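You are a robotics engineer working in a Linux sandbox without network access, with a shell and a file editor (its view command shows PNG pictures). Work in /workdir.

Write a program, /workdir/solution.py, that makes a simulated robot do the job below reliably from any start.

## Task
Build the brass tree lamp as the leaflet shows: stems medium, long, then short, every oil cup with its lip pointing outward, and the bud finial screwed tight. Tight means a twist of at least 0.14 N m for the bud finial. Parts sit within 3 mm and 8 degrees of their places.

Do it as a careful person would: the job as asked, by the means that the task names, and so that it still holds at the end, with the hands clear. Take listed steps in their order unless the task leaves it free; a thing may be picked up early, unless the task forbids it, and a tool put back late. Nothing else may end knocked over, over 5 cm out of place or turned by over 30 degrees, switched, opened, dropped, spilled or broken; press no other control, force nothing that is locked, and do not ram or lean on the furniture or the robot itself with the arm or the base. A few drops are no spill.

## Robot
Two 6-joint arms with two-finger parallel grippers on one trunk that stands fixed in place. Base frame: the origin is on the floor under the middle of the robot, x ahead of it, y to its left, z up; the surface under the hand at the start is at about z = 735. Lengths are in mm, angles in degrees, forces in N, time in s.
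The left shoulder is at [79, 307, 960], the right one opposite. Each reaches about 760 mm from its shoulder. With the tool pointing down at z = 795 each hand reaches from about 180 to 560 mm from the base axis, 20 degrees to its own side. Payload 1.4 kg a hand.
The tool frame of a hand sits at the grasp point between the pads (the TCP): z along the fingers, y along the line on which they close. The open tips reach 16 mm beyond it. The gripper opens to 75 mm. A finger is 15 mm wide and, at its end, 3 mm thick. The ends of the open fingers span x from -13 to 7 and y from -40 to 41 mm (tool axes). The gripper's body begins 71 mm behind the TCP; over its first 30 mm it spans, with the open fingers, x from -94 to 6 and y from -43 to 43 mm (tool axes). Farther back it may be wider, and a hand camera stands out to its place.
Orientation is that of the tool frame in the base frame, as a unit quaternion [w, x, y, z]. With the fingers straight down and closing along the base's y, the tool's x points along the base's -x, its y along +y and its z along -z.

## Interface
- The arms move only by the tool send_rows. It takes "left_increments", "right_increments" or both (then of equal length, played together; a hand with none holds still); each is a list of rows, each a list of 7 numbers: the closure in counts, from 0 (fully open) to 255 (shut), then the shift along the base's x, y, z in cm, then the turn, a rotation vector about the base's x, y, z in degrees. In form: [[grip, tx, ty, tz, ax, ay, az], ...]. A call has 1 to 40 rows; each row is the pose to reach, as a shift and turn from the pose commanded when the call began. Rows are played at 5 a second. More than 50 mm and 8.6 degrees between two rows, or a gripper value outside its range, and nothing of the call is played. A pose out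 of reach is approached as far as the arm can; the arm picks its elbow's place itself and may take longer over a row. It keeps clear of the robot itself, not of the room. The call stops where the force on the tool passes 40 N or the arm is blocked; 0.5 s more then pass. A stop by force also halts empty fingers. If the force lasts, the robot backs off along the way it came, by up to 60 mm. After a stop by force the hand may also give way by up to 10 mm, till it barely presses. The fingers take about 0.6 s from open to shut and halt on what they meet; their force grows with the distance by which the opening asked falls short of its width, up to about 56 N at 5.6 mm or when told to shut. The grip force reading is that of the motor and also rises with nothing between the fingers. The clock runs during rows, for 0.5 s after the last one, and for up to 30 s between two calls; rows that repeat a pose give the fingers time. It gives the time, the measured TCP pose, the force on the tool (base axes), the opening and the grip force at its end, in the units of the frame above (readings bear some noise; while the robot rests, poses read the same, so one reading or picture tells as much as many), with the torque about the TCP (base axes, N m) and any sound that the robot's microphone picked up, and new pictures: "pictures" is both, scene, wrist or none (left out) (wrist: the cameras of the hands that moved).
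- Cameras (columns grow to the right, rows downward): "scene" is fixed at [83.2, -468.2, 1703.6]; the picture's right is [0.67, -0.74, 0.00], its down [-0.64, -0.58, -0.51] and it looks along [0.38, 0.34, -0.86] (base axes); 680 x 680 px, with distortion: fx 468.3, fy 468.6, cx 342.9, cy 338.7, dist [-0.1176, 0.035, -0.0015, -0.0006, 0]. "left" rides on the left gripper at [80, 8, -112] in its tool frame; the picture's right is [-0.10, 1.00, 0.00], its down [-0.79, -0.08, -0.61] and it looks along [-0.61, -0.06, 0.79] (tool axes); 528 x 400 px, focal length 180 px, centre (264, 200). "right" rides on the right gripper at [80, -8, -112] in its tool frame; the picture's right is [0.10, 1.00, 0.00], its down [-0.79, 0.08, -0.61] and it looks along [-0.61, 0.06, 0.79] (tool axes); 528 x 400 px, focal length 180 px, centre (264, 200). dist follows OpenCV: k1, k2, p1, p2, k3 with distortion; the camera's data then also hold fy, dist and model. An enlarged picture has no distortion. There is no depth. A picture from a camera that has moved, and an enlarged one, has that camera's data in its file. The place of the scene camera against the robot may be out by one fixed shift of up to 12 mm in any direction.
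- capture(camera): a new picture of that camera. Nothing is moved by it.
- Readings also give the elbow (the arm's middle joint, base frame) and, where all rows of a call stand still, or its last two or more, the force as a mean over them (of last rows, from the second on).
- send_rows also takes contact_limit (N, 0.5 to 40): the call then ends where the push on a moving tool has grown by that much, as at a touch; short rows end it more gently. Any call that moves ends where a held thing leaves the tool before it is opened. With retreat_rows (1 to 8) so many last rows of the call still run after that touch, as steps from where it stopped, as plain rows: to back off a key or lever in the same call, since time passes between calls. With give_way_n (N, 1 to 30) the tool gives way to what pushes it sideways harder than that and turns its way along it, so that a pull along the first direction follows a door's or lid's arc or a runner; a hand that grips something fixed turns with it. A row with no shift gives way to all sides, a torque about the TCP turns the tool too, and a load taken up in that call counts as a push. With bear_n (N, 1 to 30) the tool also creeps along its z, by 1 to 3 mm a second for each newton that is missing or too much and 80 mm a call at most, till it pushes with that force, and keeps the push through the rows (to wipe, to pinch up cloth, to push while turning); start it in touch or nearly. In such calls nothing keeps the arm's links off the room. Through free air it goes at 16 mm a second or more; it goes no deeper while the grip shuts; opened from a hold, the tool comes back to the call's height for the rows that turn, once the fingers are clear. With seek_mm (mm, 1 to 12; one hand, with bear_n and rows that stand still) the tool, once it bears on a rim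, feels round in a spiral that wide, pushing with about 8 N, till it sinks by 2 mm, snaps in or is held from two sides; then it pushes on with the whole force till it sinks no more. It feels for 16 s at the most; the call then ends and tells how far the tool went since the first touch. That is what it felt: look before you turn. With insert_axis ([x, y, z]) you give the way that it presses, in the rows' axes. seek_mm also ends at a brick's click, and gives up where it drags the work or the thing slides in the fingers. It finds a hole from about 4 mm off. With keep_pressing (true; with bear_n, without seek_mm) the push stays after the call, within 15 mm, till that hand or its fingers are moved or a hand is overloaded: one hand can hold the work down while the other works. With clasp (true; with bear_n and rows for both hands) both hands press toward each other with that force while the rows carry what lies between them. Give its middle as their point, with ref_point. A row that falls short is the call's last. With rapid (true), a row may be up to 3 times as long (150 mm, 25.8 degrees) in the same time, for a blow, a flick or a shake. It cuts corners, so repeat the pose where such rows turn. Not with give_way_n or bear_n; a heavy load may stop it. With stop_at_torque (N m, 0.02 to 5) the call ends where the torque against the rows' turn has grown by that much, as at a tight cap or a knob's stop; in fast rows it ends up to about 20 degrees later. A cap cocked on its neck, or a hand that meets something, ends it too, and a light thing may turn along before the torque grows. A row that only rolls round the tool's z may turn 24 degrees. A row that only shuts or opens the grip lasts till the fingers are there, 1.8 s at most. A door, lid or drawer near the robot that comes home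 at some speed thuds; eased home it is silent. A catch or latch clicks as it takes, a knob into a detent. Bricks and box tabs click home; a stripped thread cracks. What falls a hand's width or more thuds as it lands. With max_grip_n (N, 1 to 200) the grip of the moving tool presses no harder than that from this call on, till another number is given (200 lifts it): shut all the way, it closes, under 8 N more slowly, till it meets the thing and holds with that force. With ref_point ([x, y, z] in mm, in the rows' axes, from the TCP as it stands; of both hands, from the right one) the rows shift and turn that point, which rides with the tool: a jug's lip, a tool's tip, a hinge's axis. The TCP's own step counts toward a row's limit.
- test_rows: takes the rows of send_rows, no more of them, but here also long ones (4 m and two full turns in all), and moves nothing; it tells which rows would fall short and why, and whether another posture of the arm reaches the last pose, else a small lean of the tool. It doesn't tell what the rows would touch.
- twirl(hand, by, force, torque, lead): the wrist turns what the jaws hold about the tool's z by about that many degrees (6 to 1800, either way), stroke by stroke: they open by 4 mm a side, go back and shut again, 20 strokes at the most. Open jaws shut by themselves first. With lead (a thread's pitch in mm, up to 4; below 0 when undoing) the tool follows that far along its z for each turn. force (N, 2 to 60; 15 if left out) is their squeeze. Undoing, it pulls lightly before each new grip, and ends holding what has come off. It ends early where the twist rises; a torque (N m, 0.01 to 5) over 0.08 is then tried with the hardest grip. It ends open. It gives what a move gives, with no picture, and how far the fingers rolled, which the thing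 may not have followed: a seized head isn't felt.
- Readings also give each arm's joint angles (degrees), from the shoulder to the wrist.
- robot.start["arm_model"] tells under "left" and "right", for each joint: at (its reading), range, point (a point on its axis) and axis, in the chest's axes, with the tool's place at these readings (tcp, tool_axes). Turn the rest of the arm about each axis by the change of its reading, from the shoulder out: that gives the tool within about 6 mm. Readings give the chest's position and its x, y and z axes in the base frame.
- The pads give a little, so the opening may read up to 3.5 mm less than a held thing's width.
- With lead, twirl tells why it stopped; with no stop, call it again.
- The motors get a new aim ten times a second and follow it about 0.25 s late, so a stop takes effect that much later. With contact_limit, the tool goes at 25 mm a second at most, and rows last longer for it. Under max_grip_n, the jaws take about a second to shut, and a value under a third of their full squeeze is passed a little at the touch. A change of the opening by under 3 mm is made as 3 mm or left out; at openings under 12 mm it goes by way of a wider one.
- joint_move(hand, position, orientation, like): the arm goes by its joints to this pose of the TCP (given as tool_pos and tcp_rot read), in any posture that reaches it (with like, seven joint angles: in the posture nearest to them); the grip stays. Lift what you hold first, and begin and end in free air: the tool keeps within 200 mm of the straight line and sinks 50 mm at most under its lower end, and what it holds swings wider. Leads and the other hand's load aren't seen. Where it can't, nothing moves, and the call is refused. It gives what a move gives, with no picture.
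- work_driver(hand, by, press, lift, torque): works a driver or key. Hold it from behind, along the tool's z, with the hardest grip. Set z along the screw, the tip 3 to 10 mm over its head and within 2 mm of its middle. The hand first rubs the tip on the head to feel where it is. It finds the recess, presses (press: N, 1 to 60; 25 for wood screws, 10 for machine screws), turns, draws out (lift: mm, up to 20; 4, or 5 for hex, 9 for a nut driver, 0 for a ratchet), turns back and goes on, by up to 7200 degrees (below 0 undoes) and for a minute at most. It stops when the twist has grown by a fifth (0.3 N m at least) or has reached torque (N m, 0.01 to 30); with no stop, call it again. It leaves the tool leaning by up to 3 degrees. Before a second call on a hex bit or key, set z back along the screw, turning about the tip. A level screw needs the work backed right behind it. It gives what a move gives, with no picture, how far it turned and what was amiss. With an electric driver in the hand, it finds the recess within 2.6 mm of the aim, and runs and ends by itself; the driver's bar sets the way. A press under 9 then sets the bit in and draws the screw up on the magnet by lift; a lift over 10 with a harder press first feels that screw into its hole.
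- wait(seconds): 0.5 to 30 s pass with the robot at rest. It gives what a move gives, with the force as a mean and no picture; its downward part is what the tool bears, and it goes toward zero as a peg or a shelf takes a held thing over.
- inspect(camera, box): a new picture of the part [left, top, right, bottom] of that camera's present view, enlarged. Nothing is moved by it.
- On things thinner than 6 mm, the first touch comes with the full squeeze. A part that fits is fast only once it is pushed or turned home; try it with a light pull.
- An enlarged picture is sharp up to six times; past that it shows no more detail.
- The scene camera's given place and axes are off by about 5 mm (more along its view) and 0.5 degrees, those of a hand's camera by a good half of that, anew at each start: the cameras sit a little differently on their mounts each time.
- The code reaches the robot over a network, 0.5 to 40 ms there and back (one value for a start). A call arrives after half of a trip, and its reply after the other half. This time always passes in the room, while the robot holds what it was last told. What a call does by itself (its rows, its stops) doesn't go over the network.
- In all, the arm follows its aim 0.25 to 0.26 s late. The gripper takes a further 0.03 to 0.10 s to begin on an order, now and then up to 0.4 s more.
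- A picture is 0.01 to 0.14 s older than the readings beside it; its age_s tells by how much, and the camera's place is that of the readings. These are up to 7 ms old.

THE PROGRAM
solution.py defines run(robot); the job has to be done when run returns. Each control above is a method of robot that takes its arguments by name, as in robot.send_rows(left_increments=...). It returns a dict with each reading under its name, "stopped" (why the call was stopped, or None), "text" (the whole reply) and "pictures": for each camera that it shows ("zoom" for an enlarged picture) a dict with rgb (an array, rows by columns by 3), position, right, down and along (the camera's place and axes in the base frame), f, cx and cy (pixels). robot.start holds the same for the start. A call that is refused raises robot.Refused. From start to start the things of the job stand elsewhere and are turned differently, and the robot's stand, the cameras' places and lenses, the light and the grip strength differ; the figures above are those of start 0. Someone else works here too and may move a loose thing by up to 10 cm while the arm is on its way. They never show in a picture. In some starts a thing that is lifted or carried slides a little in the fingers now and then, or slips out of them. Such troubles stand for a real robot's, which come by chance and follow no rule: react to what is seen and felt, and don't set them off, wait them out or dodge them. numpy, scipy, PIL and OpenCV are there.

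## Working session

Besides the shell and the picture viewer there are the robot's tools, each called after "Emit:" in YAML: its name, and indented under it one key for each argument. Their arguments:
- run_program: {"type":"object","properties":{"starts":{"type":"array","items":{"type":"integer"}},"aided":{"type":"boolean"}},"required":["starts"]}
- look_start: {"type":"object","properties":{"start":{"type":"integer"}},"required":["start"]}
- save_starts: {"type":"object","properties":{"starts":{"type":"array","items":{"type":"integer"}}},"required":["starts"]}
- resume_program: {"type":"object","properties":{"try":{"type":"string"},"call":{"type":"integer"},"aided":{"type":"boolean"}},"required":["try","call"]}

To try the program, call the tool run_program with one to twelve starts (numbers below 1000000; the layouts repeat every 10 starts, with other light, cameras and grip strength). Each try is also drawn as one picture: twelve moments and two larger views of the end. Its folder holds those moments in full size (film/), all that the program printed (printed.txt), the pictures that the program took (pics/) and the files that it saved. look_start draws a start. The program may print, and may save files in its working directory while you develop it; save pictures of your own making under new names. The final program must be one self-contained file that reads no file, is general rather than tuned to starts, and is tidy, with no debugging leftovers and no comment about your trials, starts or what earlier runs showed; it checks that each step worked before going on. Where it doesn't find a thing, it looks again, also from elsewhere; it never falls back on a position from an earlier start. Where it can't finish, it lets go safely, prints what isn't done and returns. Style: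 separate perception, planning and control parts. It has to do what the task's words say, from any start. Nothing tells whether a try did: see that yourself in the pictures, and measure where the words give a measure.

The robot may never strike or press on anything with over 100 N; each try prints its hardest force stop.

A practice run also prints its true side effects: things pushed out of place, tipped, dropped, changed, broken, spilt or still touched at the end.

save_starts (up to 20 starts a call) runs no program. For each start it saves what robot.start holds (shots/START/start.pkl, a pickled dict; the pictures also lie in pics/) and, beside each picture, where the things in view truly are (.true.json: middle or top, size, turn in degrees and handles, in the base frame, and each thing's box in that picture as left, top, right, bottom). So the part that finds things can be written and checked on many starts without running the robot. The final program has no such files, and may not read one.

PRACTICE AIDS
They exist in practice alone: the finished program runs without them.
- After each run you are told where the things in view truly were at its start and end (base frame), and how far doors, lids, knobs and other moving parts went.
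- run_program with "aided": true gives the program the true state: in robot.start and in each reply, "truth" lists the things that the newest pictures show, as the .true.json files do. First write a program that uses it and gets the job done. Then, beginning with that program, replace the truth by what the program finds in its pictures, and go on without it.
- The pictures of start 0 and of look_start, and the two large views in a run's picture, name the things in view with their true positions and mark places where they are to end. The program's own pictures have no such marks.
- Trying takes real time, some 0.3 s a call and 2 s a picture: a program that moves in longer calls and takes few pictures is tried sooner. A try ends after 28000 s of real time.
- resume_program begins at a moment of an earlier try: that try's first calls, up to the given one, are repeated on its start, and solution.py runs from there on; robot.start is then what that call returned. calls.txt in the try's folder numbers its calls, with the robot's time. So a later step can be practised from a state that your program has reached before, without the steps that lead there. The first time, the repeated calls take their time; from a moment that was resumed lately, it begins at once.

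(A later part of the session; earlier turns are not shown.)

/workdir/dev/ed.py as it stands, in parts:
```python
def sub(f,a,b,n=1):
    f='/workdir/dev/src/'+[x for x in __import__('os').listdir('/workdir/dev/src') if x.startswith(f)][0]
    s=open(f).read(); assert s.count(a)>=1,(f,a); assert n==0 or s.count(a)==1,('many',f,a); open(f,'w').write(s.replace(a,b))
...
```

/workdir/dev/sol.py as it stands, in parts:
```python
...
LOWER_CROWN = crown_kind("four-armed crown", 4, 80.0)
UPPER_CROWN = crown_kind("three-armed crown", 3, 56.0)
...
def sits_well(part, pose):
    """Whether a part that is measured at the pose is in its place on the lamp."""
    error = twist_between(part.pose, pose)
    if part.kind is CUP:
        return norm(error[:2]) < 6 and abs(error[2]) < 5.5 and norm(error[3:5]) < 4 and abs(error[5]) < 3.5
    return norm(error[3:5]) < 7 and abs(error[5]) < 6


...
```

```bash
cd /workdir && cat dev/src/b_models.py && cat dev/ed.py && cat dev/build.py && cat dev/src/y_debug.py
```

```text
# ======================================================================================
# Models of the kit and of the robot
# ======================================================================================

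TABLE_Z = 735.0
BOARD_Z = 747.0
WORK_BOARD = (228.0, 388.0)
PARTS_BOARD = (228.0, 346.5)
TABLE_END = 405.0
PEGS = [(85, 160), (85, -30), (85, -95), (85, -160)]
COLLAR_HEIGHT = 40.0
ROD_HEIGHT = 233.0
SOCKET_FLOOR = 5.0
THREAD_PITCH = 1.2
THREAD_LEAD_IN = 5.3
SOCKET_RIM = 11.0


class Kind:
    """One kind of part. Its frame has the origin in the middle of its underside, z up.

    core: the round convex pieces that the fingers may touch; extras: those they may not.
    folds: its symmetry about z (0 for round). tilts: the ways in which it comes to rest.
    """

    def __init__(self, name, core, grip_height, grip_width, tilts, extras=(), folds=0,
                 reversible=False, reach=0.0):
        self.name, self.core, self.pieces, self.tilts = name, core, core + list(extras), tilts
        self.grip_height, self.grip_width = grip_height, grip_width
        self.folds, self.reversible, self.reach = folds, reversible, reach
        self.corners = np.vstack(self.pieces)
        self.height = self.corners[:, 2].max()
        self.middle = np.array([0.0, 0.0, self.height / 2])
        self.radius = norm(self.corners - self.middle).max()
        self.flip = shift(self.middle) @ turn("y", 180.0) @ shift(-self.middle)
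        self.points = self._surface(self.pieces)
        self.clusters = clustered(self.points)
        self.shell = Shell([piece[::6] if len(piece) >= 96 else piece for piece in self.pieces])
        self.extra_clusters = clustered(self._surface(extras)) if extras else self.clusters[:0]

    def equals(self, pose):
        """The poses in which the part looks the same as in this one."""
        poses = pose @ turn("z", np.arange(0, 360, 360 / self.folds if self.folds else 5.0))
        return np.concatenate([poses, poses @ self.flip]) if self.reversible else poses

    @staticmethod
    def _surface(pieces):
        coarse = [Convex(piece[::3] if len(piece) >= 96 else piece) for piece in pieces]
        return thinned(np.vstack([solid.surface(5.0) for solid in coarse]), 5.0)


def stem_kind(name, height, half_profile):
    half = [(13.4, 0), (14.3, 1.2), (12.9, 4), (11.6, 4.5)] + half_profile
    profile = half + [(r, height - h) for r, h in half[-2::-1]]
    return Kind(name, lathe(profile), height / 2, 2 * half[-1][0], (0, 90), reversible=True)


def crown_kind(name, arms, reach):
    hub = lathe([(13.5, 0), (13.5, 21.3), (14.6, 22.4), (13.5, 24)])
    socket = lathe([(15.5, 0), (15.5, SOCKET_RIM)])[0] + [reach, 0, 0]
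    arm = strip([(12, 3.8), (reach / 2, 6.1), (reach - 13, 3.2)], 0.8, 5.6)
    extras = [apply(turn("z", k * 360.0 / arms), piece) for k in range(arms) for piece in (arm, socket)]
    return Kind(name, hub, 19.0, 27.0, (0,), extras, folds=arms, reach=reach)


MEDIUM = stem_kind("medium stem", 44, [(12.8, 9), (15.4, 13), (17.5, 17), (18.4, 19.8), (18.6, 22)])
LONG = stem_kind("long stem", 60, [(12.6, 12), (13.9, 18), (15.2, 24), (15.7, 30)])
SHORT = stem_kind("short stem", 28, [(12.6, 7.5), (14.5, 10), (15.9, 12), (16.3, 14)])
LOWER_CROWN = crown_kind("four-armed crown", 4, 80.0)
UPPER_CROWN = crown_kind("three-armed crown", 3, 56.0)
CUP = Kind("oil cup",
           lathe([(10.1, 0), (11.1, 1), (11.1, 7.5), (18.6, 12.3), (21.65, 18), (21.65, 23.8), (22, 25.3)]),
           21.5, 41.0, (0, 53, 180), [strip([(19, 8), (33.6, 1.0)], 19.7, 25.3)], folds=1)
CUP_TOP = [ring(21.7, 25.3), strip([(19, 8), (33.6, 1.0)], 25.3, 25.3)]
CUP_MOUTH, CUP_FLOOR = [ring(19.55, 25.3)], [ring(19.55, 21.3)]
WICK_BENDS = np.array([(4, 0, 16.5), (12.2, 0, 18.6), (19.8, 0, 26.4), (32.5, 0, 27.1)])
WICK_LINE = np.vstack([np.linspace(a, b, 7)[1:] for a, b in zip(WICK_BENDS, WICK_BENDS[1:])])
WICK = [np.vstack([apply(turn("y", 90.0), ring(1.65, 0, 8)) + end for end in ends]) for ends in zip(WICK_BENDS, WICK_BENDS[1:])]
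FINIAL = Kind("bud finial",
              lathe([(13.2, 0), (13.9, 1.5), (13.2, 2.8), (13.2, 13), (13.9, 14.3), (13.2, 16), (8, 16.1),
                     (11.6, 21), (13.3, 27), (11.2, 34), (5.7, 43), (0.5, 52)]),
              16.0, 27.0, (0, 90, 120))
FOOT = Kind("lamp foot",
            lathe([(73, 0), (73, 4.4), (65, 9.4), (58, 15), (48, 18.5), (36, 22), (26, 27.5), (18, 34.5),
                   (20.5, 36.5), (20.5, COLLAR_HEIGHT), (3.8, COLLAR_HEIGHT + 0.01),
                   (3.8, ROD_HEIGHT - 1), (2.9, ROD_HEIGHT)], 96),
            0.0, 0.0, (0,))
STACK = [MEDIUM, LOWER_CROWN, LONG, UPPER_CROWN, SHORT, FINIAL]
KIT = [CUP] * 7 + STACK
CROWN_YAW = {LOWER_CROWN: 45.0, UPPER_CROWN: 0.0}

MAX_OPENING = 75.0
UPPER_ARM, FOREARM, WRIST_LINK, FOREARM_BEND = 264.0, 252.24, 74.0, 13.76
WRIST_TO_TCP = np.array([44.0, 0.0, 166.3])
JOINT_LOW = np.array([-140.0, -88.0, 22.0, -88.0, -88.0, -118.0])
JOINT_HIGH = np.array([140.0, 118.0, 172.0, 88.0, 88.0, 118.0])


FINGER_SECTIONS = [box((-4, 6.3), (0, 2.6), [15.2]), box((-13.4, 6.2), (0, 4.6), [6]),
                   box((-27, 6.4), (0.7, 6.7), [-9.2]), box((-56.4, 6.4), (3.6, 17), [-35]),
                   box((-80, 6.4), (3.6, 25), [-52]), box((-94, 6.4), (3.6, 25), [-64])]
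FINGER_PIECES = [np.vstack(FINGER_SECTIONS[first:last]) for first, last in ((0, 3), (2, 4), (3, 6))]
HAND_PIECES = [box((-94, 8), (-44, 44), (-95, -64)),
               np.vstack([ring(32, z, 8) + [-44, 0, 0] for z in (-90, -200)]),
               box((-92, -70), (-22, 22), (-112, -90))]
CAMERA_PIECES = [box((-15, 80), (-6, 6), (-130, -118)),
                 np.vstack([box([x], (-22, 22), [z]) for x, z in ((76, -122), (92, -103), (107, -118), (91, -137))])]
FINGER, HAND, CAMERA = Shell(FINGER_PIECES), Shell(HAND_PIECES), Shell(CAMERA_PIECES)
WRIST = Shell([box((-105, 35), (-40, 40), (-45, 39)), box((-43, 43), (-43, 43), (-117, -40))])
LOWER_ARM = Shell([box((-56, 42), (-44, 44), (-FOREARM, 0))])


def finger_poses(opening):
    """Both fingers in the tool frame; the second is the mirror image of the first."""
    return [np.diag([1.0, side, 1.0, 1.0]) @ shift(0.0, np.asarray(opening) / 2, 0.0) for side in (1, -1)]


def hand_shells(tool, opening):
    return [(tool, HAND), (tool, CAMERA)] + [(tool @ finger, FINGER) for finger in finger_poses(opening)]


def link_poses(joints):
    """Poses of forearm, wrist and tool in the shoulder's frame."""
    q = np.moveaxis(np.asarray(joints, float), -1, 0)
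    elbow = turn("z", q[0]) @ shift(20, 0, 0) @ turn("y", q[1]) @ shift(0, 0, UPPER_ARM)
    forearm = elbow @ turn("y", q[2] - FOREARM_BEND) @ shift(0, 0, FOREARM)
    wrist = forearm @ turn("y", q[3] + FOREARM_BEND) @ shift(0, 0, WRIST_LINK)
    return forearm, wrist, wrist @ turn("x", q[4]) @ turn("z", q[5]) @ shift(WRIST_TO_TCP)


def solve_joints(tool):
    """Elbow-up joints for tool poses in the shoulder's frame; NaN where out of reach."""
    wrist = tool[..., :3, 3] - tool[..., :3, :3] @ WRIST_TO_TCP
    yaw = bearing(wrist)
    axes = turn("z", -yaw) @ tool
    pitch = np.arctan2(axes[..., 0, 2], axes[..., 2, 2]) % (2 * np.pi)
    out = norm(wrist[..., :2]) - 20 - WRIST_LINK * np.sin(pitch)
    high = wrist[..., 2] - WRIST_LINK * np.cos(pitch)
    cosine = (out ** 2 + high ** 2 - UPPER_ARM ** 2 - FOREARM ** 2) / (2 * UPPER_ARM * FOREARM)
    bend = np.arccos(np.where(np.abs(cosine) <= 1, cosine, np.nan))
    lean = np.arctan2(out, high) - np.arctan2(FOREARM * np.sin(bend), UPPER_ARM + FOREARM * cosine)
    elbow = bend + np.radians(FOREARM_BEND)
    rest = [lean, elbow, pitch - lean - elbow, -np.arcsin(axes[..., 1, 2].clip(-1, 1)),
            np.arctan2(axes[..., 1, 0], axes[..., 1, 1])]
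    return np.stack([yaw, *np.degrees(rest)], -1)


class ArmModel:
    """Kinematics of one arm, with the errors that lie between its readings and the truth."""

    ERROR_SPREAD = np.array([0.6, 1.0, 2.0, 25, 25, 10] + [2.0] * 6 + [0.3] * 3 + [1.0] * 3)

    def __init__(self, shoulder, mount):
        self.shoulder, self.mount = shift(shoulder), mount
        self.sightings = []
        self.errors = np.zeros(18)
        self._use(self.errors)

    def _use(self, errors):
        self.base = nudge(self.shoulder, errors[:6])
        self.offsets = errors[6:12]
        self.flange = nudge(np.eye(4), errors[12:])

    def read_joints(self, read_pose):
        return solve_joints(invert(self.shoulder) @ read_pose)

    def read_pose(self, joints):
        return self.shoulder @ link_poses(joints)[2]

    def links(self, joints):
        forearm, wrist, tool = link_poses(joints + self.offsets)
        return self.base @ forearm, self.base @ wrist, self.base @ tool @ self.flange

    def tool(self, joints):
        return self.links(joints)[2]

    def camera(self, joints):
        return self.tool(joints) @ self.mount

    def shells(self, joints, opening):
        forearm, wrist, tool = self.links(joints)
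        return hand_shells(tool, opening) + [(wrist, WRIST), (forearm, LOWER_ARM)]

    def joints_for(self, tool):
        return solve_joints(invert(self.base) @ tool @ invert(self.flange)) - self.offsets

    @staticmethod
    def leeway(joints):
        """Degrees left to the nearest joint limit; negative where out of reach."""
        return np.nan_to_num(np.minimum(joints - JOINT_LOW, JOINT_HIGH - joints).min(-1), nan=-90.0)

    def learn(self, joints, camera, covariance):
        """Takes in one measured camera pose and fits the errors to all of them."""
        covariance = covariance + np.diag([0.12] * 3 + [0.7] * 3) ** 2
        self.sightings.append((joints, camera, np.linalg.cholesky(np.linalg.inv(covariance)).T))
        all_joints, cameras, weights = (np.array(column) for column in zip(*self.sightings))

        def misfit(scaled):
            self._use(scaled * self.ERROR_SPREAD)
            return np.r_[scaled, (weights @ twist_between(self.camera(all_joints), cameras)[..., None]).ravel()]

        best = least_squares(misfit, self.errors / self.ERROR_SPREAD, loss="soft_l1", f_scale=3.0,
                             ftol=1e-3, max_nfev=20)
        self.errors = best.x * self.ERROR_SPREAD
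        self._use(self.errors)


def sub(f,a,b,n=1):
    f='/workdir/dev/src/'+[x for x in __import__('os').listdir('/workdir/dev/src') if x.startswith(f)][0]
    s=open(f).read(); assert s.count(a)>=1,(f,a); assert n==0 or s.count(a)==1,('many',f,a); open(f,'w').write(s.replace(a,b))
def between(f,a,b,new):
    f='/workdir/dev/src/'+[x for x in __import__('os').listdir('/workdir/dev/src') if x.startswith(f)][0]
    s=open(f).read(); i=s.index(a); j=s.index(b,i+1) if b else len(s); open(f,'w').write(s[:i]+new+s[j:])
import glob,sys,os,re
final='--final' in sys.argv
out=''
for f in sorted(glob.glob('/workdir/dev/src/*.py')):
    if final and 'debug' in f: continue
    for l in open(f):
        if final and l.rstrip().endswith('#dbg'): continue
        out+=l
out=out.rstrip()+'\n'
open('/workdir/dev/sol.py','w').write(out)
extra=[a for a in sys.argv[1:] if a.endswith('.py')]
for e in extra: out+='\n'+open(e).read()
open('/workdir/solution.py','w').write(out)
import pickle, time, os, sys, traceback
np.set_printoptions(precision=2, suppress=True, linewidth=170)
NAMES={'medium lamp stem':MEDIUM,'long lamp stem':LONG,'short lamp stem':SHORT,'four-armed crown':LOWER_CROWN,'three-armed crown':UPPER_CROWN,'brass oil cup':CUP,'bud finial':FINIAL,'lamp foot':FOOT}
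class D:
    calls=0; t=0; n=0; shots=[]; truth={}; on=False
def log(*a):
    if D.on: print('[%d %.0fs c%.0f]'%(D.calls,D.t,time.process_time()),*a,file=open('log.txt','a'),flush=True)
class Spy:
    def __init__(s,robot): s.r=robot; s.start=robot.start; s.Refused=robot.Refused; D.on=True; s.note(robot.start)
    def note(s,r):
        D.t=r.get('time',D.t)
        if r.get('truth'): D.truth=r['truth']
    def __getattr__(s,name):
        def call(**kw):
            r=getattr(s.r,name)(**kw); D.calls+=1; s.note(r)
            if r.get('stopped'): log('STOPPED',r['stopped'])
            if name not in('capture','inspect'): pickle.dump((D.calls,name,kw,{k:v for k,v in r.items() if k not in('pictures',)}),open('calls.pkl','ab'))
            extra=[l for l in r['text'].split('\n') if not l.startswith(('time:','left_','right_','chest','stopped')) and 'joints allow' not in l]
            if extra and name=='send_rows' and any(extra): log('TEXT',' / '.join(extra)[:300])
            return r
        return call
def overlay(p,bodies,clutter=()):
    im=p.rgb.copy()
    for b in bodies:
        pts,uv,n=p.outline(b,p.mask([*clutter,*[o for o in bodies if o is not b and o.colour=='brass']]))
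        if not len(pts): continue
        off,w=p.edge_offsets(b.colour,uv,n,3)
        for (u,v),o,ww in zip(uv,off,w): cv2.circle(im,(int(round(u)),int(round(v))),1 if p.focal>250 else 0,(255,0,255) if abs(o)<1.5 and ww>.3 else (255,0,0),-1)
    return im
def show(tag,p,bodies,clutter=()):
    if not D.on: return
    im=overlay(p,bodies,clutter); cv2.putText(im,'%d %s'%(D.calls,tag),(4,16),0,.5,(255,255,0),1)
    os.makedirs('dbg',exist_ok=True); D.n+=1; cv2.imwrite('dbg/%03d_%d_%s.jpg'%(D.n,D.calls,tag.split()[0]),im[...,::-1],[1,85])
_fit=fit
def fit(pictures,bodies,reaches,clutter=()):
    e0=[p.eye.pose for p in pictures]; _fit(pictures,bodies,reaches,clutter)
    if not D.on: return
    who=sys._getframe(1).f_code.co_name
    if who=='track': who=sys._getframe(3).f_code.co_name
    if who not in('explain_blob','<genexpr>') and reaches[-1]<=3:
        for p,e in zip(pictures,e0): show(who+' '+' '.join('%.2f'%b.match for b in bodies),p,bodies,clutter)
        if who in('learn_posture','find_mount','find_foot','measure_board'): log('  fit',who,np.array([b.match for b in bodies]),*[twist_between(e,p.eye.pose) for p,e in zip(pictures,e0) if max(p.eye.spread)>0])
def describe(m,part):
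    u=invert(m.grasp)[:3,2]; T=part.pose@m.grasp
    return '%s(%.0f,%.0f t%.0f) %s c%.0f a=%.0f%s wp=%.0f az=%.0f -> %s'%(part.kind.name,*part.middle[:2],tilt_of(part.pose),m.arm.side[0],m.cost,np.degrees(np.arctan2(-u[0],-u[2])),' END' if abs(u[1])>.9 else '',angle_between(T[:3,2],-UP),bearing(T[:3,1])-90,'goal' if m.stop is None else '(%.0f,%.0f t%.0f)'%(*m.stop[:2,3],tilt_of(m.stop)))
def show_now(shop,arm,tag):
    log(tag,'F',arm.reading('contact_force'),'M',arm.reading('moment'),'lag',arm.lag)
    show(tag,shop.picture(arm,ring(60,0,8)+arm.tool[:3,3]),shop.scene.lamp+shop.loads)

_play=Arm.play
def play(self,rows,**o):
    c=self.commanded; r=_play(self,rows,**o); want=self.model.read_pose(np.asarray(rows)[-1])
    if D.on: print('[%d %.0fs]'%(D.calls,D.t),self.side[0],len(rows),'lag',twist_between(want,self.read_pose),'F',self.reading('contact_force'),'M',self.reading('moment'),'w %.1f'%self.opening,'q',self.joints.round(),o or '',r or '',file=open('moves.txt','a'))
    return r
Arm.play=play
KINDS={k.name:k for k in KIT+[FOOT]}
class Pk(pickle.Pickler):
    def persistent_id(s,o):
        if isinstance(o,Kind): return 'K'+o.name
        if isinstance(o,Spy): return 'R'
        if isinstance(o,type) and o.__name__ in globals() and globals()[o.__name__] is o and o.__module__==Body.__module__: return 'C'+o.__name__
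    def reducer_override(s,o):
        if type(o).__module__==Body.__module__ and hasattr(o,'__dict__') and not isinstance(o,type) and not callable(o):
            return (object.__new__,(type(o),),{k:v for k,v in o.__dict__.items() if k!='reply'})
        return NotImplemented
def checkpoint(A,tag):
    log('==== CKPT',tag); os.makedirs('ck',exist_ok=True)
    try:
        with open('ck/%d.pkl'%D.calls,'wb') as f: Pk(f).dump(A)
    except Exception as e: log('ckpt failed',repr(e))
def restore(robot,path):
    class U(pickle.Unpickler):
        def persistent_load(s,i): return KINDS[i[1:]] if i[0]=='K' else robot if i=='R' else globals()[i[1:]]
    A=U(open(path,'rb')).load(); D.calls=int(os.path.basename(path)[:-4])
    r=robot.start if 'right_tool_pos' in robot.start else robot.wait(seconds=.5)
    for arm in (A.shop.builder,A.shop.helper): arm.reply=r
    return A
RESUME=None
def resumed(robot,A):
    return restore(robot,RESUME) if RESUME else A
```

```bash
cd /workdir/dev && cat > /tmp/e1.py <<'EOF'
from ed import *
sub('d_',"abs(error[2]) < 5.5 and","abs(error[2]) < 4.5 and")
sub('b_',"CROWN_YAW = {LOWER_CROWN: 45.0, UPPER_CROWN: 0.0}","TIGHTENING_DRAG = 1.5  # the finial takes the crowns along by about this angle\nCROWN_YAW = {LOWER_CROWN: 45.0 + TIGHTENING_DRAG, UPPER_CROWN: TIGHTENING_DRAG}")
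EOF
cp /tmp/e1.py e_tmp.py && python3 e_tmp.py && rm e_tmp.py && cd .. && python3 dev/build.py && cat dev/src/c_vision.py
```

```text
# ======================================================================================
# Perception: fitting outlines of known shapes to pictures
# ======================================================================================

FIXED = (0.0,) * 6
GIRTH_DOUBT = 0.3


class Body:
    """Something with an uncertain pose. spread: its doubt in degrees about, and mm along, x, y, z."""

    def __init__(self, pieces, pose, spread=FIXED, colour="brass", kind=None):
        self.pieces, self.pose, self.spread = pieces, pose, spread
        self.colour, self.kind = colour, kind
        self.covariance = None
        self.match = 0.0

    @classmethod
    def of(cls, kind, pose, spread=FIXED):
        return cls(kind.pieces, pose, spread, kind=kind)

    @property
    def middle(self):
        return self.pose[:3, :3] @ self.kind.middle + self.pose[:3, 3]

    @property
    def points(self):
        return apply(self.pose, self.kind.points)


def colour_map(rgb, colour):
    """How much each pixel looks like brass, a green board, a cup's light rim, a white wick or the dark gripper."""
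    r, g, b = np.moveaxis(cv2.GaussianBlur(rgb, (0, 0), 0.7).astype(np.float32), 2, 0)
    if colour == "green":
        return np.clip((g - (r + b) / 2) / (g + 8) / 0.2, -0.5, 1.5)
    if colour == "white":
        return np.clip((b / (np.maximum(r, g) + 8) - 0.35) / 0.4, 0, 1)
    if colour == "dark":
        return np.clip(2.6 - np.log(np.maximum(g, b) + 10) / 2, 0, 1) * 2
    yellow = np.clip(((np.minimum(1.15 * r, g) - b) / (g + 8) - 0.14) / 0.4, 0, 1)
    glare = np.clip((np.minimum(r, g + 10) - 205) / 40, 0, 1)
    brass = np.minimum(yellow + glare, 1)
    lit = brass / 2 + np.log(r + g + 30) * 1.2
    return {"brass": brass, "rim": lit, "mouth": -lit}[colour]


class Picture:
    """A pinhole picture.

    eye: the Body that holds its camera's pose. Things may be hidden by the camera's own hand, which
    rides with it, by the other arm, both given as (pose, Shell) pairs, and by ledges, the solids of the room.
    """

    def __init__(self, rgb, focal, centre, eye, own_hand=(), other_arm=(), ledges=()):
        self.rgb, self.focal, self.centre = rgb, focal, np.asarray(centre, float)
        self.eye, self.other_arm, self.ledges = eye, other_arm, ledges
        self.own_hand = [(invert(pose) @ eye.pose, shell) for pose, shell in own_hand]
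        self.size = np.array(rgb.shape[1::-1])
        self._maps = {}

    @property
    def screens(self):
        """The robot's shells, each with the camera's pose in its frame."""
        return self.own_hand + [(invert(pose) @ self.eye.pose, shell) for pose, shell in self.other_arm]

    def loosened(self, doubt):
        """The same picture with a camera of its own, which a fit may shift by about that much."""
        picture = copy.copy(self)
        picture.eye = Body([], self.eye.pose, (0, 0, 0) + (doubt,) * 3)
        return picture

    def map(self, colour):
        if colour not in self._maps:
            self._maps[colour] = colour_map(self.rgb, colour)
        return self._maps[colour]

    def local(self, points):
        return (points - self.eye.pose[:3, 3]) @ self.eye.pose[:3, :3]

    def project(self, points):
        local = self.local(points)
        return self.centre + self.focal * local[..., :2] / np.maximum(local[..., 2:], 1.0), local[..., 2]

    def on_plane(self, pixels, z):
        """Where the rays through the pixels meet the level plane at z."""
        pixels = np.asarray(pixels, float)
        rays = np.concatenate([(pixels - self.centre) / self.focal, np.ones_like(pixels[..., :1])], -1)
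        rays, origin = rays @ self.eye.pose[:3, :3].T, self.eye.pose[:3, 3]
        return origin + rays * (z - origin[2]) / np.minimum(rays[..., 2:], -1e-3)

    def pixels_per_mm(self, point):
        return self.focal / max(self.local(point)[2], 20.0)

    def shows(self, points):
        pixels, depth = self.project(points)
        seen = (depth > 15) & ((pixels > 3) & (pixels < self.size - 4)).all(-1)
        local = self.local(points)
        for camera, shell in self.screens:
            for solid in shell.solids:
                seen[seen] = ~solid.hides(camera[:3, 3], apply(camera, local[seen]), margin=0.8)
        for solid in self.ledges:
            seen[seen] = ~solid.hides(self.eye.pose[:3, 3], points[seen])
        return seen

    def clear_view(self, body, clutter):
        """The share of the part that is in view and apart from the clutter."""
        points = body.points[::4]
        return np.mean(self.shows(points) & (self.sample(self.mask(clutter), self.project(points)[0])[:, 0] == 0))

    def screened(self):
        """The mask of the pixels at the rim and of those that the robot itself may cover."""
        mask = self.mask([Body([solid.corners for solid in shell.solids], self.eye.pose @ invert(camera))
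                          for camera, shell in self.screens])
        return cv2.rectangle(mask, (0, 0), tuple(int(side) - 1 for side in self.size), 1, 1)

    @staticmethod
    def sample(image, pixels):
        grid = pixels.astype(np.float32).reshape(len(pixels), -1, 2)
        return cv2.remap(image, grid, None, cv2.INTER_LINEAR, borderMode=cv2.BORDER_REPLICATE)

    def in_front(self, points):
        """The corners of that part of a convex piece which lies in front of the camera."""
        ahead = self.local(points)[:, 2] - 12
        if ahead.min() > 0:
            return points
        some = np.arange(0, len(points), len(points) // 24 + 1)
        i, j = (some[index] for index in np.nonzero((ahead[some, None] > 0) & (ahead[some] <= 0)))
        return np.vstack([points[ahead > 0], points[i] + (points[j] - points[i]) * (ahead[i] / (ahead[i] - ahead[j]))[:, None]])

    def hulls(self, body):
        """For each convex piece: the points, pixels and depths of its outline's corners."""
        for piece in body.pieces:
            points = self.in_front(apply(body.pose, piece))
            pixels, depth = self.project(points)
            if len(points) > 2 and (pixels.max(0) > 0).all() and (pixels.min(0) < self.size).all():
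                order = cv2.convexHull(pixels.astype(np.float32), returnPoints=False)[:, 0]
                yield points[order], pixels[order], depth[order]

    def mask(self, bodies):
        mask = np.zeros(self.rgb.shape[:2], np.uint8)
        for body in bodies:
            for _, pixels, _ in self.hulls(body):
                cv2.fillConvexPoly(mask, np.round(pixels * 16).astype(np.int32), 1, shift=4)
        return mask

    def outline(self, body, clutter=None, step=3.0):
        """Points, pixels and outward normals along the visible outline, where it is clear of the clutter mask."""
        rows = [np.zeros((0, 7))]
        mask = np.zeros(self.rgb.shape[:2], np.uint8) if clutter is None else clutter.copy()
        for points, pixels, depth in self.hulls(body):
            cv2.fillConvexPoly(mask, np.round(pixels * 16).astype(np.int32), 1, shift=4)
            sides = np.roll(pixels, -1, 0) - pixels
            lengths = norm(sides) + 1e-9
            ends = np.cumsum(lengths)
            along = np.arange(step / 2, ends[-1], step)
            i = np.searchsorted(ends, along)
            j = (i + 1) % len(pixels)
            share = 1 - (ends[i] - along) / lengths[i]
            blend = (share * depth[i] / (share * depth[i] + (1 - share) * depth[j]))[:, None]
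            rows.append(np.hstack([points[i] * (1 - blend) + points[j] * blend,
                                   pixels[i] + share[:, None] * sides[i],
                                   sides[i][:, ::-1] * [1, -1] / lengths[i, None]]))
        rows = np.vstack(rows)
        rows = rows[((rows[:, 3:5] > 3) & (rows[:, 3:5] < self.size - 4)).all(1)]
        u, v = np.round(rows[:, 3:5] + 2 * rows[:, 5:]).astype(int).T
        rows = rows[mask[v, u] == 0]
        rows = rows[self.shows(rows[:, :3])]
        return rows[:, :3], rows[:, 3:5], rows[:, 5:]

    def edge_offsets(self, colour, pixels, normals, reach):
        """How far along each normal the colour ends, and how clear that edge is (0 to 1)."""
        steps = np.arange(-int(reach) - 2, int(reach) + 3)
        profile = self.sample(self.map(colour), pixels[:, None] + steps[:, None] * normals[:, None])
        drop = profile[:, :-4] - profile[:, 4:]
        best = np.argmax(drop * (1 - 0.6 * (steps[2:-2] / (reach + 1)) ** 2), 1)
        clarity = np.clip((drop[np.arange(len(best)), best] - 0.12) / 0.3, 0, 1)
        offsets = steps[2:-2][best].astype(float)
        half = 1.5 if self.focal < 250 else 2.0
        for _ in range(2):
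            steps = offsets[:, None] + np.linspace(half, -half, 7)
            light = (self.sample(self.rgb, pixels[:, None] + steps[..., None] * normals[:, None]) / 16.0) ** 2
            contrast = np.maximum.accumulate(norm(light - light[:, :1]), 1)
            offsets += (((contrast.sum(1) / (contrast[:, -1] + 1) - 0.5) / 6 - 0.5) * 2 * half).clip(-0.7, 0.7)
        return offsets, clarity


def looks_into(picture, cup):
    return angle_between(picture.eye.pose[:3, 3] - cup.middle, cup.pose[:3, 2]) < 75


def edge_sources(picture, body, clutter):
    """The things whose outlines show for a body, each with the mask of where they do not.

    An upright cup shows its lit rim as well, and from near by its dark mouth and its wick, whatever is behind it.
    Low down, it does not show its wall where that mirrors the ground.
    """
    if body.kind is not CUP or tilt_of(body.pose) > 25 or not looks_into(picture, body):
        return [(body, clutter)]
    rim, mouth, floor, wick = (Body(pieces, body.pose, colour=colour) for pieces, colour
                               in ((CUP_TOP, "rim"), (CUP_MOUTH, "mouth"), (CUP_FLOOR, None), (WICK, "white")))
    inside = cv2.erode(picture.mask([body]), np.ones((3, 3), np.uint8))
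    mirroring = inside & (1 - picture.mask([rim])) & (picture.map("brass") < 0.4) & (body.pose[2, 3] < BOARD_Z + 8)
    wall = body, clutter | cv2.dilate(mirroring, np.ones((9, 9), np.uint8))
    if picture.pixels_per_mm(body.middle) < 2:
        return [wall, (rim, clutter | (1 - inside))]
    return [wall, (rim, 1 - inside), (mouth, picture.mask([floor, wick])), (wick, 1 - inside)]


def edge_equations(picture, body, clutter, reach):
    """Measured edge offsets of a body, with their rates of change under twists of body and camera, and with its girth."""
    points, pixels, normals = picture.outline(body, clutter)
    if len(points) == 0:
        return None
    offsets, clarity = picture.edge_offsets(body.colour, pixels, normals, reach)
    depths = picture.local(points)[:, 2:]
    rate = np.c_[picture.focal * normals, -((pixels - picture.centre) * normals).sum(1)] / depths @ picture.eye.pose[:3, :3].T
    rates = [np.c_[np.radians(np.cross(points - item.pose[:3, 3], rate)), rate] for item in (body, picture.eye)]
    return offsets, clarity, rates[0], -rates[1], picture.focal / depths[:, 0]


def fit(pictures, bodies, reaches, clutter=()):
    """Moves the bodies and cameras, within their spreads, till the outlines lie on the edges.

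    reaches: how far to look for edges in each round, in pixels. Each body's match becomes
    the share of its visible outline that then lies on an edge. Brass mirrors what is round it,
    so in each picture it may look a little thinner or stouter than it is.
    """
    items = list(dict.fromkeys([*bodies, *(picture.eye for picture in pictures)]))
    slots = {item: slice(6 * i, 6 * i + 6) for i, item in enumerate(items)}
    priors = [item.pose for item in items]
    pairs = list(itertools.product(pictures, enumerate(bodies)))
    girth_doubts = [GIRTH_DOUBT * (body.colour == "brass") for _, (_, body) in pairs]
    stiffness = np.maximum(np.concatenate([item.spread for item in items] + [girth_doubts]), 1e-3) ** -2.0
    still = {picture: picture.mask(clutter) for picture in pictures}
    for body in bodies:
        body.match = 0.0
    for reach in reaches:
        blocks = []
        for girth, (picture, (index, body)) in enumerate(pairs, 6 * len(items)):
            others = [other for other in bodies if other is not body and other.colour == "brass"]
            for source, hidden in edge_sources(picture, body, still[picture] | picture.mask(others)):
                found = edge_equations(picture, source, hidden, reach)
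                if found is not None:
                    rates = np.zeros((len(found[0]), len(stiffness)))
                    rates[:, slots[body]], rates[:, slots[picture.eye]] = found[2:4]
                    rates[:, girth] = found[4] * (source is body)
                    blocks.append((*found[:2], rates, np.full(len(rates), index)))
        if not blocks:
            return
        offsets, clarity, rates, owners = (np.concatenate(column) for column in zip(*blocks))
        drift = np.concatenate([twist_between(prior, item.pose) for prior, item in zip(priors, items)] + [np.zeros(len(pairs))])
        scale, change = max(0.7, reach / 4), np.zeros(len(stiffness))
        for _ in range(5):
            weights = clarity / (scale ** 2 + (offsets - rates @ change) ** 2) / 4
            information = rates.T @ (rates * weights[:, None]) + np.diag(stiffness)
            change = np.linalg.solve(information, rates.T @ (weights * offsets) - stiffness * drift)
        for item in items:
            item.pose = nudge(item.pose, change[slots[item]])
    on_edge = (clarity > 0.3) * np.clip(2.2 - np.abs(offsets - rates @ change), 0, 1)
    covariance = np.linalg.inv(information)
    for item in items:
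        item.covariance = covariance[slots[item], slots[item]]
    for index, body in enumerate(bodies):
        body.match = on_edge[owners == index].sum() / (np.count_nonzero(owners == index) + 5)


def edge_scores(picture, body, ways, clutter=()):
    """How well the body's outline lies on the picture's edges after each of the shifts."""
    outlines = [(source.colour, *picture.outline(source, hidden))
                for source, hidden in edge_sources(picture, body, picture.mask(clutter))]
    points = np.vstack([outline[1] for outline in outlines])
    if len(points) < 10:
        return np.ones(len(ways))
    shifts = picture.project(points.mean(0) + ways)[0] - picture.project(points.mean(0))[0]
    step, every, scores = max(1.0, np.abs(shifts).max() / 25), len(points) // 150 + 1, 0
    for colour, _, pixels, normals in (outline for outline in outlines if len(outline[1])):
        image = cv2.GaussianBlur(picture.map(colour), (0, 0), step * 0.6)
        inner, outer = (picture.sample(image, shifts[:, None] + (pixels + side * step * normals)[::every])
                        for side in (-1, 1))
        scores = scores + (inner - outer).clip(-0.6, 0.6).sum(1)
    return scores


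def ways_across(picture, radius):
    """Shifts across the view, up to radius mm, and how much each is favoured."""
    steps = np.linspace(-radius, radius, 41)
    ways = box(steps, steps, [0]) @ picture.eye.pose[:3, :3].T
    return ways, 1 - 0.25 * (norm(ways) / radius) ** 2


def image_shift(picture, body, radius, clutter=()):
    """The shift across the view, up to radius mm, that best lays the body's outline on the picture's edges."""
    ways, favour = ways_across(picture, radius)
    return ways[np.argmax(edge_scores(picture, body, ways, clutter) * favour)]


def align_side_view(picture, base, part, first_eye, clutter):
    """Shifts the camera of a second picture, and the part along the first one's line of sight, till both bodies fit."""
    ways, favour = ways_across(picture, 14)
    depths, ray = np.linspace(-1, 1, 17) * (4 if part.kind is CUP else 8), part.middle - first_eye.pose[:3, 3]
    slides = np.outer(depths, ray / norm(ray))
    scores = edge_scores(picture, part, (slides[:, None] + ways).reshape(-1, 3), [base, *clutter]).reshape(len(depths), -1)
    scores = (scores * (1 - (depths[:, None] / 20) ** 2) + edge_scores(picture, base, ways, [part, *clutter])) * favour
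    slide, way = np.unravel_index(np.argmax(scores), scores.shape)
    picture.eye.pose, part.pose = shift(-ways[way]) @ picture.eye.pose, shift(slides[slide]) @ part.pose


def best_turn(pictures, body, clutter=(), most=180.0):
    """The turn about its own axis that best lays the lip or the arms of a part on brass, and a wick on white."""
    angles = wrap(np.arange(0, 360 / body.kind.folds, 3.0), 360 / body.kind.folds)
    angles = angles[np.abs(angles) <= most]
    poses = body.pose @ turn("z", angles)
    score = -np.abs(angles) / 2000

    def evidence(picture, colour, points, hiding):
        pixels = picture.project(apply(poses, points))[0]
        seen = picture.shows(apply(poses, points).reshape(-1, 3)).reshape(len(angles), -1)
        seen &= picture.sample(picture.mask(hiding), pixels) == 0
        return ((picture.sample(picture.map(colour), pixels) - 0.3) * seen).mean(1)

    for picture in pictures:
        extras = body.kind.extra_clusters.reshape(-1, 3)[::3]
        score += evidence(picture, "brass", extras, [Body(body.kind.core, body.pose), *clutter])
        if body.kind is CUP and looks_into(picture, body):
            middle, left, right = (evidence(picture, "white", WICK_LINE + [0, y, 0], []) for y in (0, 3.8, -3.8))
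            score += middle - np.maximum(left, right)
    return turn("z", angles[np.argmax(score)])


def track(picture, body, radius, clutter, most_turn):
    """Fits one body that is known to within radius mm, and to within most_turn degrees about its axis."""
    way = image_shift(picture, body, radius, clutter)
    ray = body.middle + way - picture.eye.pose[:3, 3]
    stiff = ray / np.square(body.spread[3:])
    body.pose = shift(way - ray * (stiff @ way) / (stiff @ ray)) @ body.pose
    if most_turn and body.kind.reach:
        body.pose = body.pose @ best_turn([picture], body, clutter, most_turn)
    for _ in range(2 if most_turn and body.kind is CUP else 0):
        fit([picture], [body], (12, 8, 4), clutter)
        body.pose = body.pose @ best_turn([picture], body, clutter, most_turn)
    fit([picture], [body], (12, 8, 6, 4, 3, 3), clutter)


def measured(picture, body, radius, spread, clutter=(), most_turn=0):
    """A copy of the part, fitted to the picture; it may lie up to radius mm from where it is thought to be."""
    copies = []
    for way, share in [(np.zeros(3), 1.0)] + [(way, 0.4) for way in ring(radius * 0.6, 0, 5)]:
        copied = Body.of(body.kind, shift(way) @ body.pose, spread)
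        track(picture, copied, radius * share, clutter, most_turn)
        copied.match *= min(1.0, brass_share([picture], copied) / 0.7)
        copies.append(copied)
        if copied.match > 0.7:
            break
    best = max(copies, key=lambda copied: copied.match + 0.04 * (copied is copies[0]))
    if not body.kind.folds:
        best.pose = make_pose(aligned(body.pose, best.pose[:3, 2])[:3, :3], best.pose[:3, 3])
    return best


def find_mount(picture, opening):
    """Fits the picture's camera, given in the tool frame, to the fingers that it shows."""
    tips, roots = (Body([apply(finger, piece) for finger in finger_poses(opening) for piece in pieces],
                        np.eye(4), colour="dark") for pieces in (FINGER_PIECES[:2], FINGER_PIECES[2:]))
    picture.eye.pose = shift(-image_shift(picture, tips, 9.0, [roots])) @ picture.eye.pose
    fit([picture], [tips], (12, 8, 6, 4, 3, 3), [roots])
    return tips.match


def board_body(size, pose, spread=FIXED):
    return Body([box((-size[0] / 2, size[0] / 2), (-size[1] / 2, size[1] / 2), [0])], pose, spread, "green")


def find_board(picture, size, near_y):
    """Looks for a green board of that size in the table's half round near_y; gives its rough pose."""
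    cell = 4.0
    xs, ys = np.arange(150, 850, cell), np.arange(near_y - 450, near_y + 450, cell)
    ground = box(xs, ys, [BOARD_Z])
    pixels = picture.project(ground)[0].reshape(len(xs), len(ys), 2)
    green = picture.sample(picture.map("green"), pixels)
    seen = picture.shows(ground).reshape(green.shape)
    brass = picture.sample(picture.map("brass"), pixels) > 0.6
    evidence = (np.clip((green - 0.6) * 4, -1, 1) * (seen & ~brass)).astype(np.float32)
    half = int(max(size) / 2 / cell) + 12
    offsets = box(np.arange(-half, half + 1), np.arange(-half, half + 1), [0]) * cell
    evidence = cv2.copyMakeBorder(evidence, half, half, half, half, cv2.BORDER_CONSTANT, value=0)
    best = (-np.inf,)
    for yaw in np.arange(-21, 22, 3.0):
        outside = (np.abs(apply(turn("z", -yaw), offsets)[:, :2]) - np.divide(size, 2)).max(1)
        template = np.select([outside < 0, outside < 25], [1, -1], 0).reshape(2 * half + 1, -1)
        _, score, _, (j, i) = cv2.minMaxLoc(cv2.matchTemplate(evidence, template.astype(np.float32), cv2.TM_CCORR))
        best = max(best, (score * cell ** 2 / np.prod(size), xs[i], ys[j], yaw))
    score, x, y, yaw = best
    return shift(x, y, BOARD_Z) @ turn("z", yaw) if score > 0.35 else None


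def board_shift(picture, body, radius):
    """The level shift, up to radius mm, that best lays the lowest ring of a round body on brass."""
    steps = np.arange(-radius, radius + 1, 5.0)
    shifts, size = box(steps, steps, [0]), body.kind.corners[:, 0].max()
    inner, outer = (picture.sample(picture.map("brass"), picture.project(
        shifts[:, None] + apply(body.pose, ring(size + gap, 5, 24)))[0]).mean(1) for gap in (-8, 8))
    return shifts[np.argmax(inner - outer)]


def resting_attitudes(kind, tilt):
    """The attitudes in which to look for a part that rests at this tilt."""
    for azimuth in np.arange(0, 180 if kind.reversible else 360, 22.5) if tilt % 180 else [0]:
        step = 45 if tilt % 180 else 7.5 if kind.reach else 15
        for roll in np.arange(0, 360 / kind.folds, step) if kind.folds else [0]:
            yield turn("z", azimuth) @ turn("y", tilt) @ turn("z", roll)


def resting_spread(pose, height_doubt=0.8):
    if tilt_of(pose) < 5:
        return 0.3, 0.3, 10, 8, 8, height_doubt
    return ((3, 3) if tilt_of(pose) > 165 else (10, 10)) + (10, 8, 8, height_doubt + 0.7)


class Blob:
    """A patch of brass pixels. unseen: the mask of the picture's pixels that tell nothing."""

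    def __init__(self, picture, mask, unseen):
        self.picture, self.mask, self.unseen = picture, mask, unseen
        self.pixels = np.argwhere(mask)[:, ::-1]
        self.centre = self.pixels.mean(0)
        self.spot = picture.on_plane(self.centre, BOARD_Z + 8)
        self.scale = picture.pixels_per_mm(self.spot)
        self.area = len(self.pixels) / self.scale ** 2
        self.cut = np.count_nonzero(cv2.dilate(mask, np.ones((7, 7), np.uint8)) & unseen) / np.sqrt(len(self.pixels))

    def covered(self, mask):
        return mask[self.pixels[:, 1], self.pixels[:, 0]].mean()

    def guesses(self, kind, tilt, support):
        """Poses in which such a part would look most like the blob, as (score, Body), the best first."""
        picture, zoom = self.picture, min(1.0, 0.9 / self.scale)
        half = int((kind.radius * 1.5 + 8) * self.scale * zoom)
        slack = int(np.ptp(self.pixels, axis=0).max() * zoom / 2)
        crop, size = np.c_[np.eye(2) * zoom, half + slack - self.centre * zoom], (2 * (half + slack),) * 2
        brass = cv2.warpAffine(self.mask.astype(np.float32), crop, size)
        seen = cv2.warpAffine(1 - 0.8 * self.unseen.astype(np.float32), crop, size, borderValue=0.2)
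        canvas = Picture(np.zeros((2 * half, 2 * half), np.uint8), picture.focal * zoom,
                         (picture.centre - self.centre) * zoom + half, picture.eye)
        rim = np.ones((2 * int(4 * self.scale * zoom) + 1,) * 2, np.uint8)
        guesses, floor = [], support(self.spot)
        for attitude in resting_attitudes(kind, tilt):
            middle = attitude[:3, :3] @ kind.middle
            height = middle[2] - (kind.corners @ attitude[2, :3]).min()
            body = Body.of(kind, shift(picture.on_plane(self.centre, floor + height) - middle) @ attitude, resting_spread(attitude))
            mask = canvas.mask([body])
            inside, whole, around = (cv2.matchTemplate(image, template.astype(np.float32), cv2.TM_CCORR) for image, template
                                     in ((brass, mask), (seen, mask), (brass, cv2.dilate(mask, rim) - mask)))
            _, score, _, place = cv2.minMaxLoc(inside / (whole + around + 0.15 * (brass.sum() - inside) + 1))
            pixel = self.centre + (np.array(place) - slack) / zoom
            height += support(picture.on_plane(pixel, BOARD_Z + height))
            body.pose = shift(picture.on_plane(pixel, height) - middle) @ attitude
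            guesses.append((score, body))
        return sorted(guesses, key=lambda guess: -guess[0])


def brass_blobs(picture, unseen, explained, zone):
    """The blobs of a part's size that lie in the zone and that the explained bodies do not account for."""
    unseen = unseen | cv2.dilate(picture.mask(explained), np.ones((9, 9), np.uint8))
    brass = cv2.morphologyEx((picture.map("brass") > 0.45).astype(np.uint8), cv2.MORPH_CLOSE, np.ones((5, 5), np.uint8))
    brass = cv2.morphologyEx(brass & (1 - unseen), cv2.MORPH_OPEN, np.ones((3, 3), np.uint8))
    count, labels, stats, _ = cv2.connectedComponentsWithStats(brass)
    blobs = [Blob(picture, (labels == label).astype(np.uint8), unseen)
             for label in range(1, count) if stats[label, cv2.CC_STAT_AREA] > 60]
    return [blob for blob in blobs if zone.distance(blob.spot) < 0 and 350 < blob.area < 14000
            and norm(blob.spot - picture.eye.pose[:3, 3]) < 500]


def brass_share(pictures, body):
    """The share of the body's visible bulk that looks like brass."""
    inner = body.middle + (body.points - body.middle) * (1.0 if body.kind.reach else 0.7)
    values = []
    for picture in pictures:
        points = inner[picture.shows(inner)]
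        if len(points):
            values.extend(picture.sample(picture.map("brass"), picture.project(points)[0])[:, 0] > 0.4)
    return np.mean(values) if values else 0.0


def explain_blob(pictures, blob, kinds, known, support):
    """The parts that could explain a blob, fitted to all the pictures; the best match first."""
    guesses = []
    for kind, tilt in [(kind, tilt) for kind in kinds for tilt in kind.tilts]:
        plain, slanting = max([score for score, _ in guesses], default=0), bool(tilt % 180)
        if blob.area > (1400 if kind.reach else 0) and not (kind.folds and slanting and plain > 0.93):
            guesses += blob.guesses(kind, tilt, support)[:(1, 2, 4, 5)[2 * slanting + bool(kind.folds)]]
    top = max([score for score, _ in guesses], default=0)
    bodies = [body for score, body in guesses if score > max(top - 0.2, 0.45)]
    for body in bodies:
        views = [picture.loosened(1.2) for picture in pictures if picture.shows(body.points[::8]).any()]
        fit(views, [body], (10, 6, 4), known)
        if body.kind is CUP:
            body.pose = body.pose @ best_turn(views, body, known)
        fit(views, [body], (4, 3, 2), known)
        body.match *= min(1.0, brass_share(views, body) / 0.8) * blob.covered(blob.picture.mask([body])) ** 0.15
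        body.match -= 0.09 * (tilt_of(body.pose) > 12)
    return sorted((body for body in bodies if body.match > 0.45), key=lambda body: -body.match)


def find_parts(pictures, wanted, known, ignored, support, zone):
    """Finds loose parts; gives for each the Bodies that it might be, the likeliest first.

    wanted: their kinds, one entry for each part; known: brass that is accounted for; ignored: Bodies whose
    pixels do not count; support(point): the height of the surface there; zone: the Convex that parts lie in.
    """
    unseen = {picture: picture.mask(ignored) | picture.screened() for picture in pictures}
    findings = []
    for _ in range(2 * len(wanted) + 4):
        explained = known + [bodies[0] for bodies in findings]
        blobs = [blob for picture in pictures for blob in brass_blobs(picture, unseen[picture], explained, zone)]
        if not blobs:
            break
        blob = max(blobs, key=lambda blob: np.sqrt(blob.scale) * blob.area ** 0.3 / (1 + 2 * blob.cut))
        bodies = explain_blob(pictures, blob, list(dict.fromkeys(wanted)), explained, support)
        if bodies and all(norm(bodies[0].middle - other[0].middle) > 22 for other in findings):
            findings.append(bodies)
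        else:
            unseen[blob.picture] |= blob.mask
    return findings


def assign_kinds(findings, wanted):
    """One Body from each finding at the most, so that together they best make up the wanted kinds."""
    options = [[next((body for body in bodies if body.kind is kind), None) for kind in wanted] for bodies in findings]
    matches = np.array([[body.match if body else 0 for body in row] for row in options]).reshape(-1, len(wanted))
    return [options[i][j] for i, j in zip(*linear_sum_assignment(-matches ** 2)) if matches[i, j] > 0.5]
```

```bash
cd /workdir && grep -n "WICK\|CUP_TOP\|wick" dev/mock.py; cat dev/par.sh; wc -l dev/mock.py dev/ev8.py; cat dev/ev8.py
```

```text
41:                for p in CUP_TOP: add(apply(bd.pose,p),(215,170,60))
#!/bin/bash
# par.sh script: runs it on two halves of the recorded runs
cd /workdir/dev
python3 $1 017_start21 017_start22 018_start30 018_start31 018_start33 019_start42 019_start45 019_start47 > /tmp/p1.txt 2>&1 &
python3 $1 017_start25 017_start29 018_start34 018_start36 018_start38 019_start43 019_start48 019_start49 > /tmp/p2.txt 2>&1
wait; cat /tmp/p1.txt /tmp/p2.txt | cut -c1-170
  109 dev/mock.py
   36 dev/ev8.py
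  145 total
"""ev8.py runs: identification in the recorded surveys against truth"""
from ev5 import *
def survey_pictures(run):
    R=Replay('/workdir/runs/'+run); ck=sorted(int(os.path.basename(f)[:-4]) for f in glob.glob(f'/workdir/runs/{run}/ck/*.pkl'))[1]
    class U(pickle.Unpickler):
        def persistent_load(s,i): return KINDS[i[1:]] if i[0]=='K' else R if i=='R' else globals()[i[1:]]
    A=U(open(f'/workdir/runs/{run}/ck/{ck}.pkl','rb')).load(); shop=A.shop; shop.scene.loose=[]
    first=[int(l[1:].split()[0]) for l in open(f'/workdir/runs/{run}/log.txt') if 'measure_board' in l][-1]; G={'left':[],'right':[]}
    for n in range(first+1,ck+1):
        if R.names[n-1]=='inspect':
            R.seek(n-1); side=[k for k in R.C[max(k for k in R.C if k<n)][2] if k.endswith('increments')][0].split('_')[0]
            for arm in shop.arms: arm.reply=R.start
            G[side].append(shop.picture(shop.builder if side=='right' else shop.helper,ring(50,0,4)))
    T={}
    for n in sorted(R.C):
        if n<=ck:
            for t in R.C[n][3]['truth']:
                if t['name'] in NAMES and t['name']!='lamp foot': T[t['name'],tuple(np.round(t['centre']))]=t
    return A,R,G,list(T.values())
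if __name__=='__main__':
    exec(os.environ.get('X',''),sys.modules['ld'].__dict__); M=[]
    old=ld.explain_blob; got=[]
    ld.explain_blob=lambda *a:(got.append((a[1],old(*a))),got[-1][1])[1]
    for run in sys.argv[1:]:
        A,R,G,T=survey_pictures(run); W=true_frame(A,R); got.clear(); t0=time.time()
        A.shop.identify(G["left"],G["right"])
        near=lambda p:min(T,key=lambda t:norm(np.array(t['centre'][:2])-apply(W,p[None])[0][:2]))
        for blob,B in got:
            t=near(B[0].middle if B else blob.spot); k=NAMES[t['name']]; d=norm(np.array(t['centre'][:2])-apply(W,blob.spot[None])[0][:2])
            ok=lambda b:b.kind is k and abs(min(tilt_of(b.pose),180-tilt_of(b.pose) if k.reversible else 999)-min(t['tilt'],180-t['tilt']))<20
            a=max([b.match for b in B if ok(b)],default=0); o=max([b for b in B if not ok(b)],key=lambda b:b.match,default=None); om=o.match if o else .45
            if B: M.append((a,a-om))
            if os.environ.get('ALL') or (B and (a-om<.12 or a<.65)): print(run[-2:],t['name'][:14],'t%d'%t['tilt'],'d%.0f'%d,'true %.2f'%a,'other',o and (o.kind.name,'t%.0f %.2f'%(tilt_of(o.pose),o.match)))
        bad=[(b.kind.name,near(b.middle)['name']) for b in A.scene.loose if NAMES[near(b.middle)['name']] is not b.kind]
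        if bad or A.shop.missing(): print('   ',run,'WRONG',bad,'missing',[k.name for k in A.shop.missing()])
    M=np.array(M); print(len(M),'true mean %.2f min %.2f margin mean %.2f'%(M[:,0].mean(),M[:,0].min(),M[:,1].mean()),np.sort(M[:,1])[:12])
```

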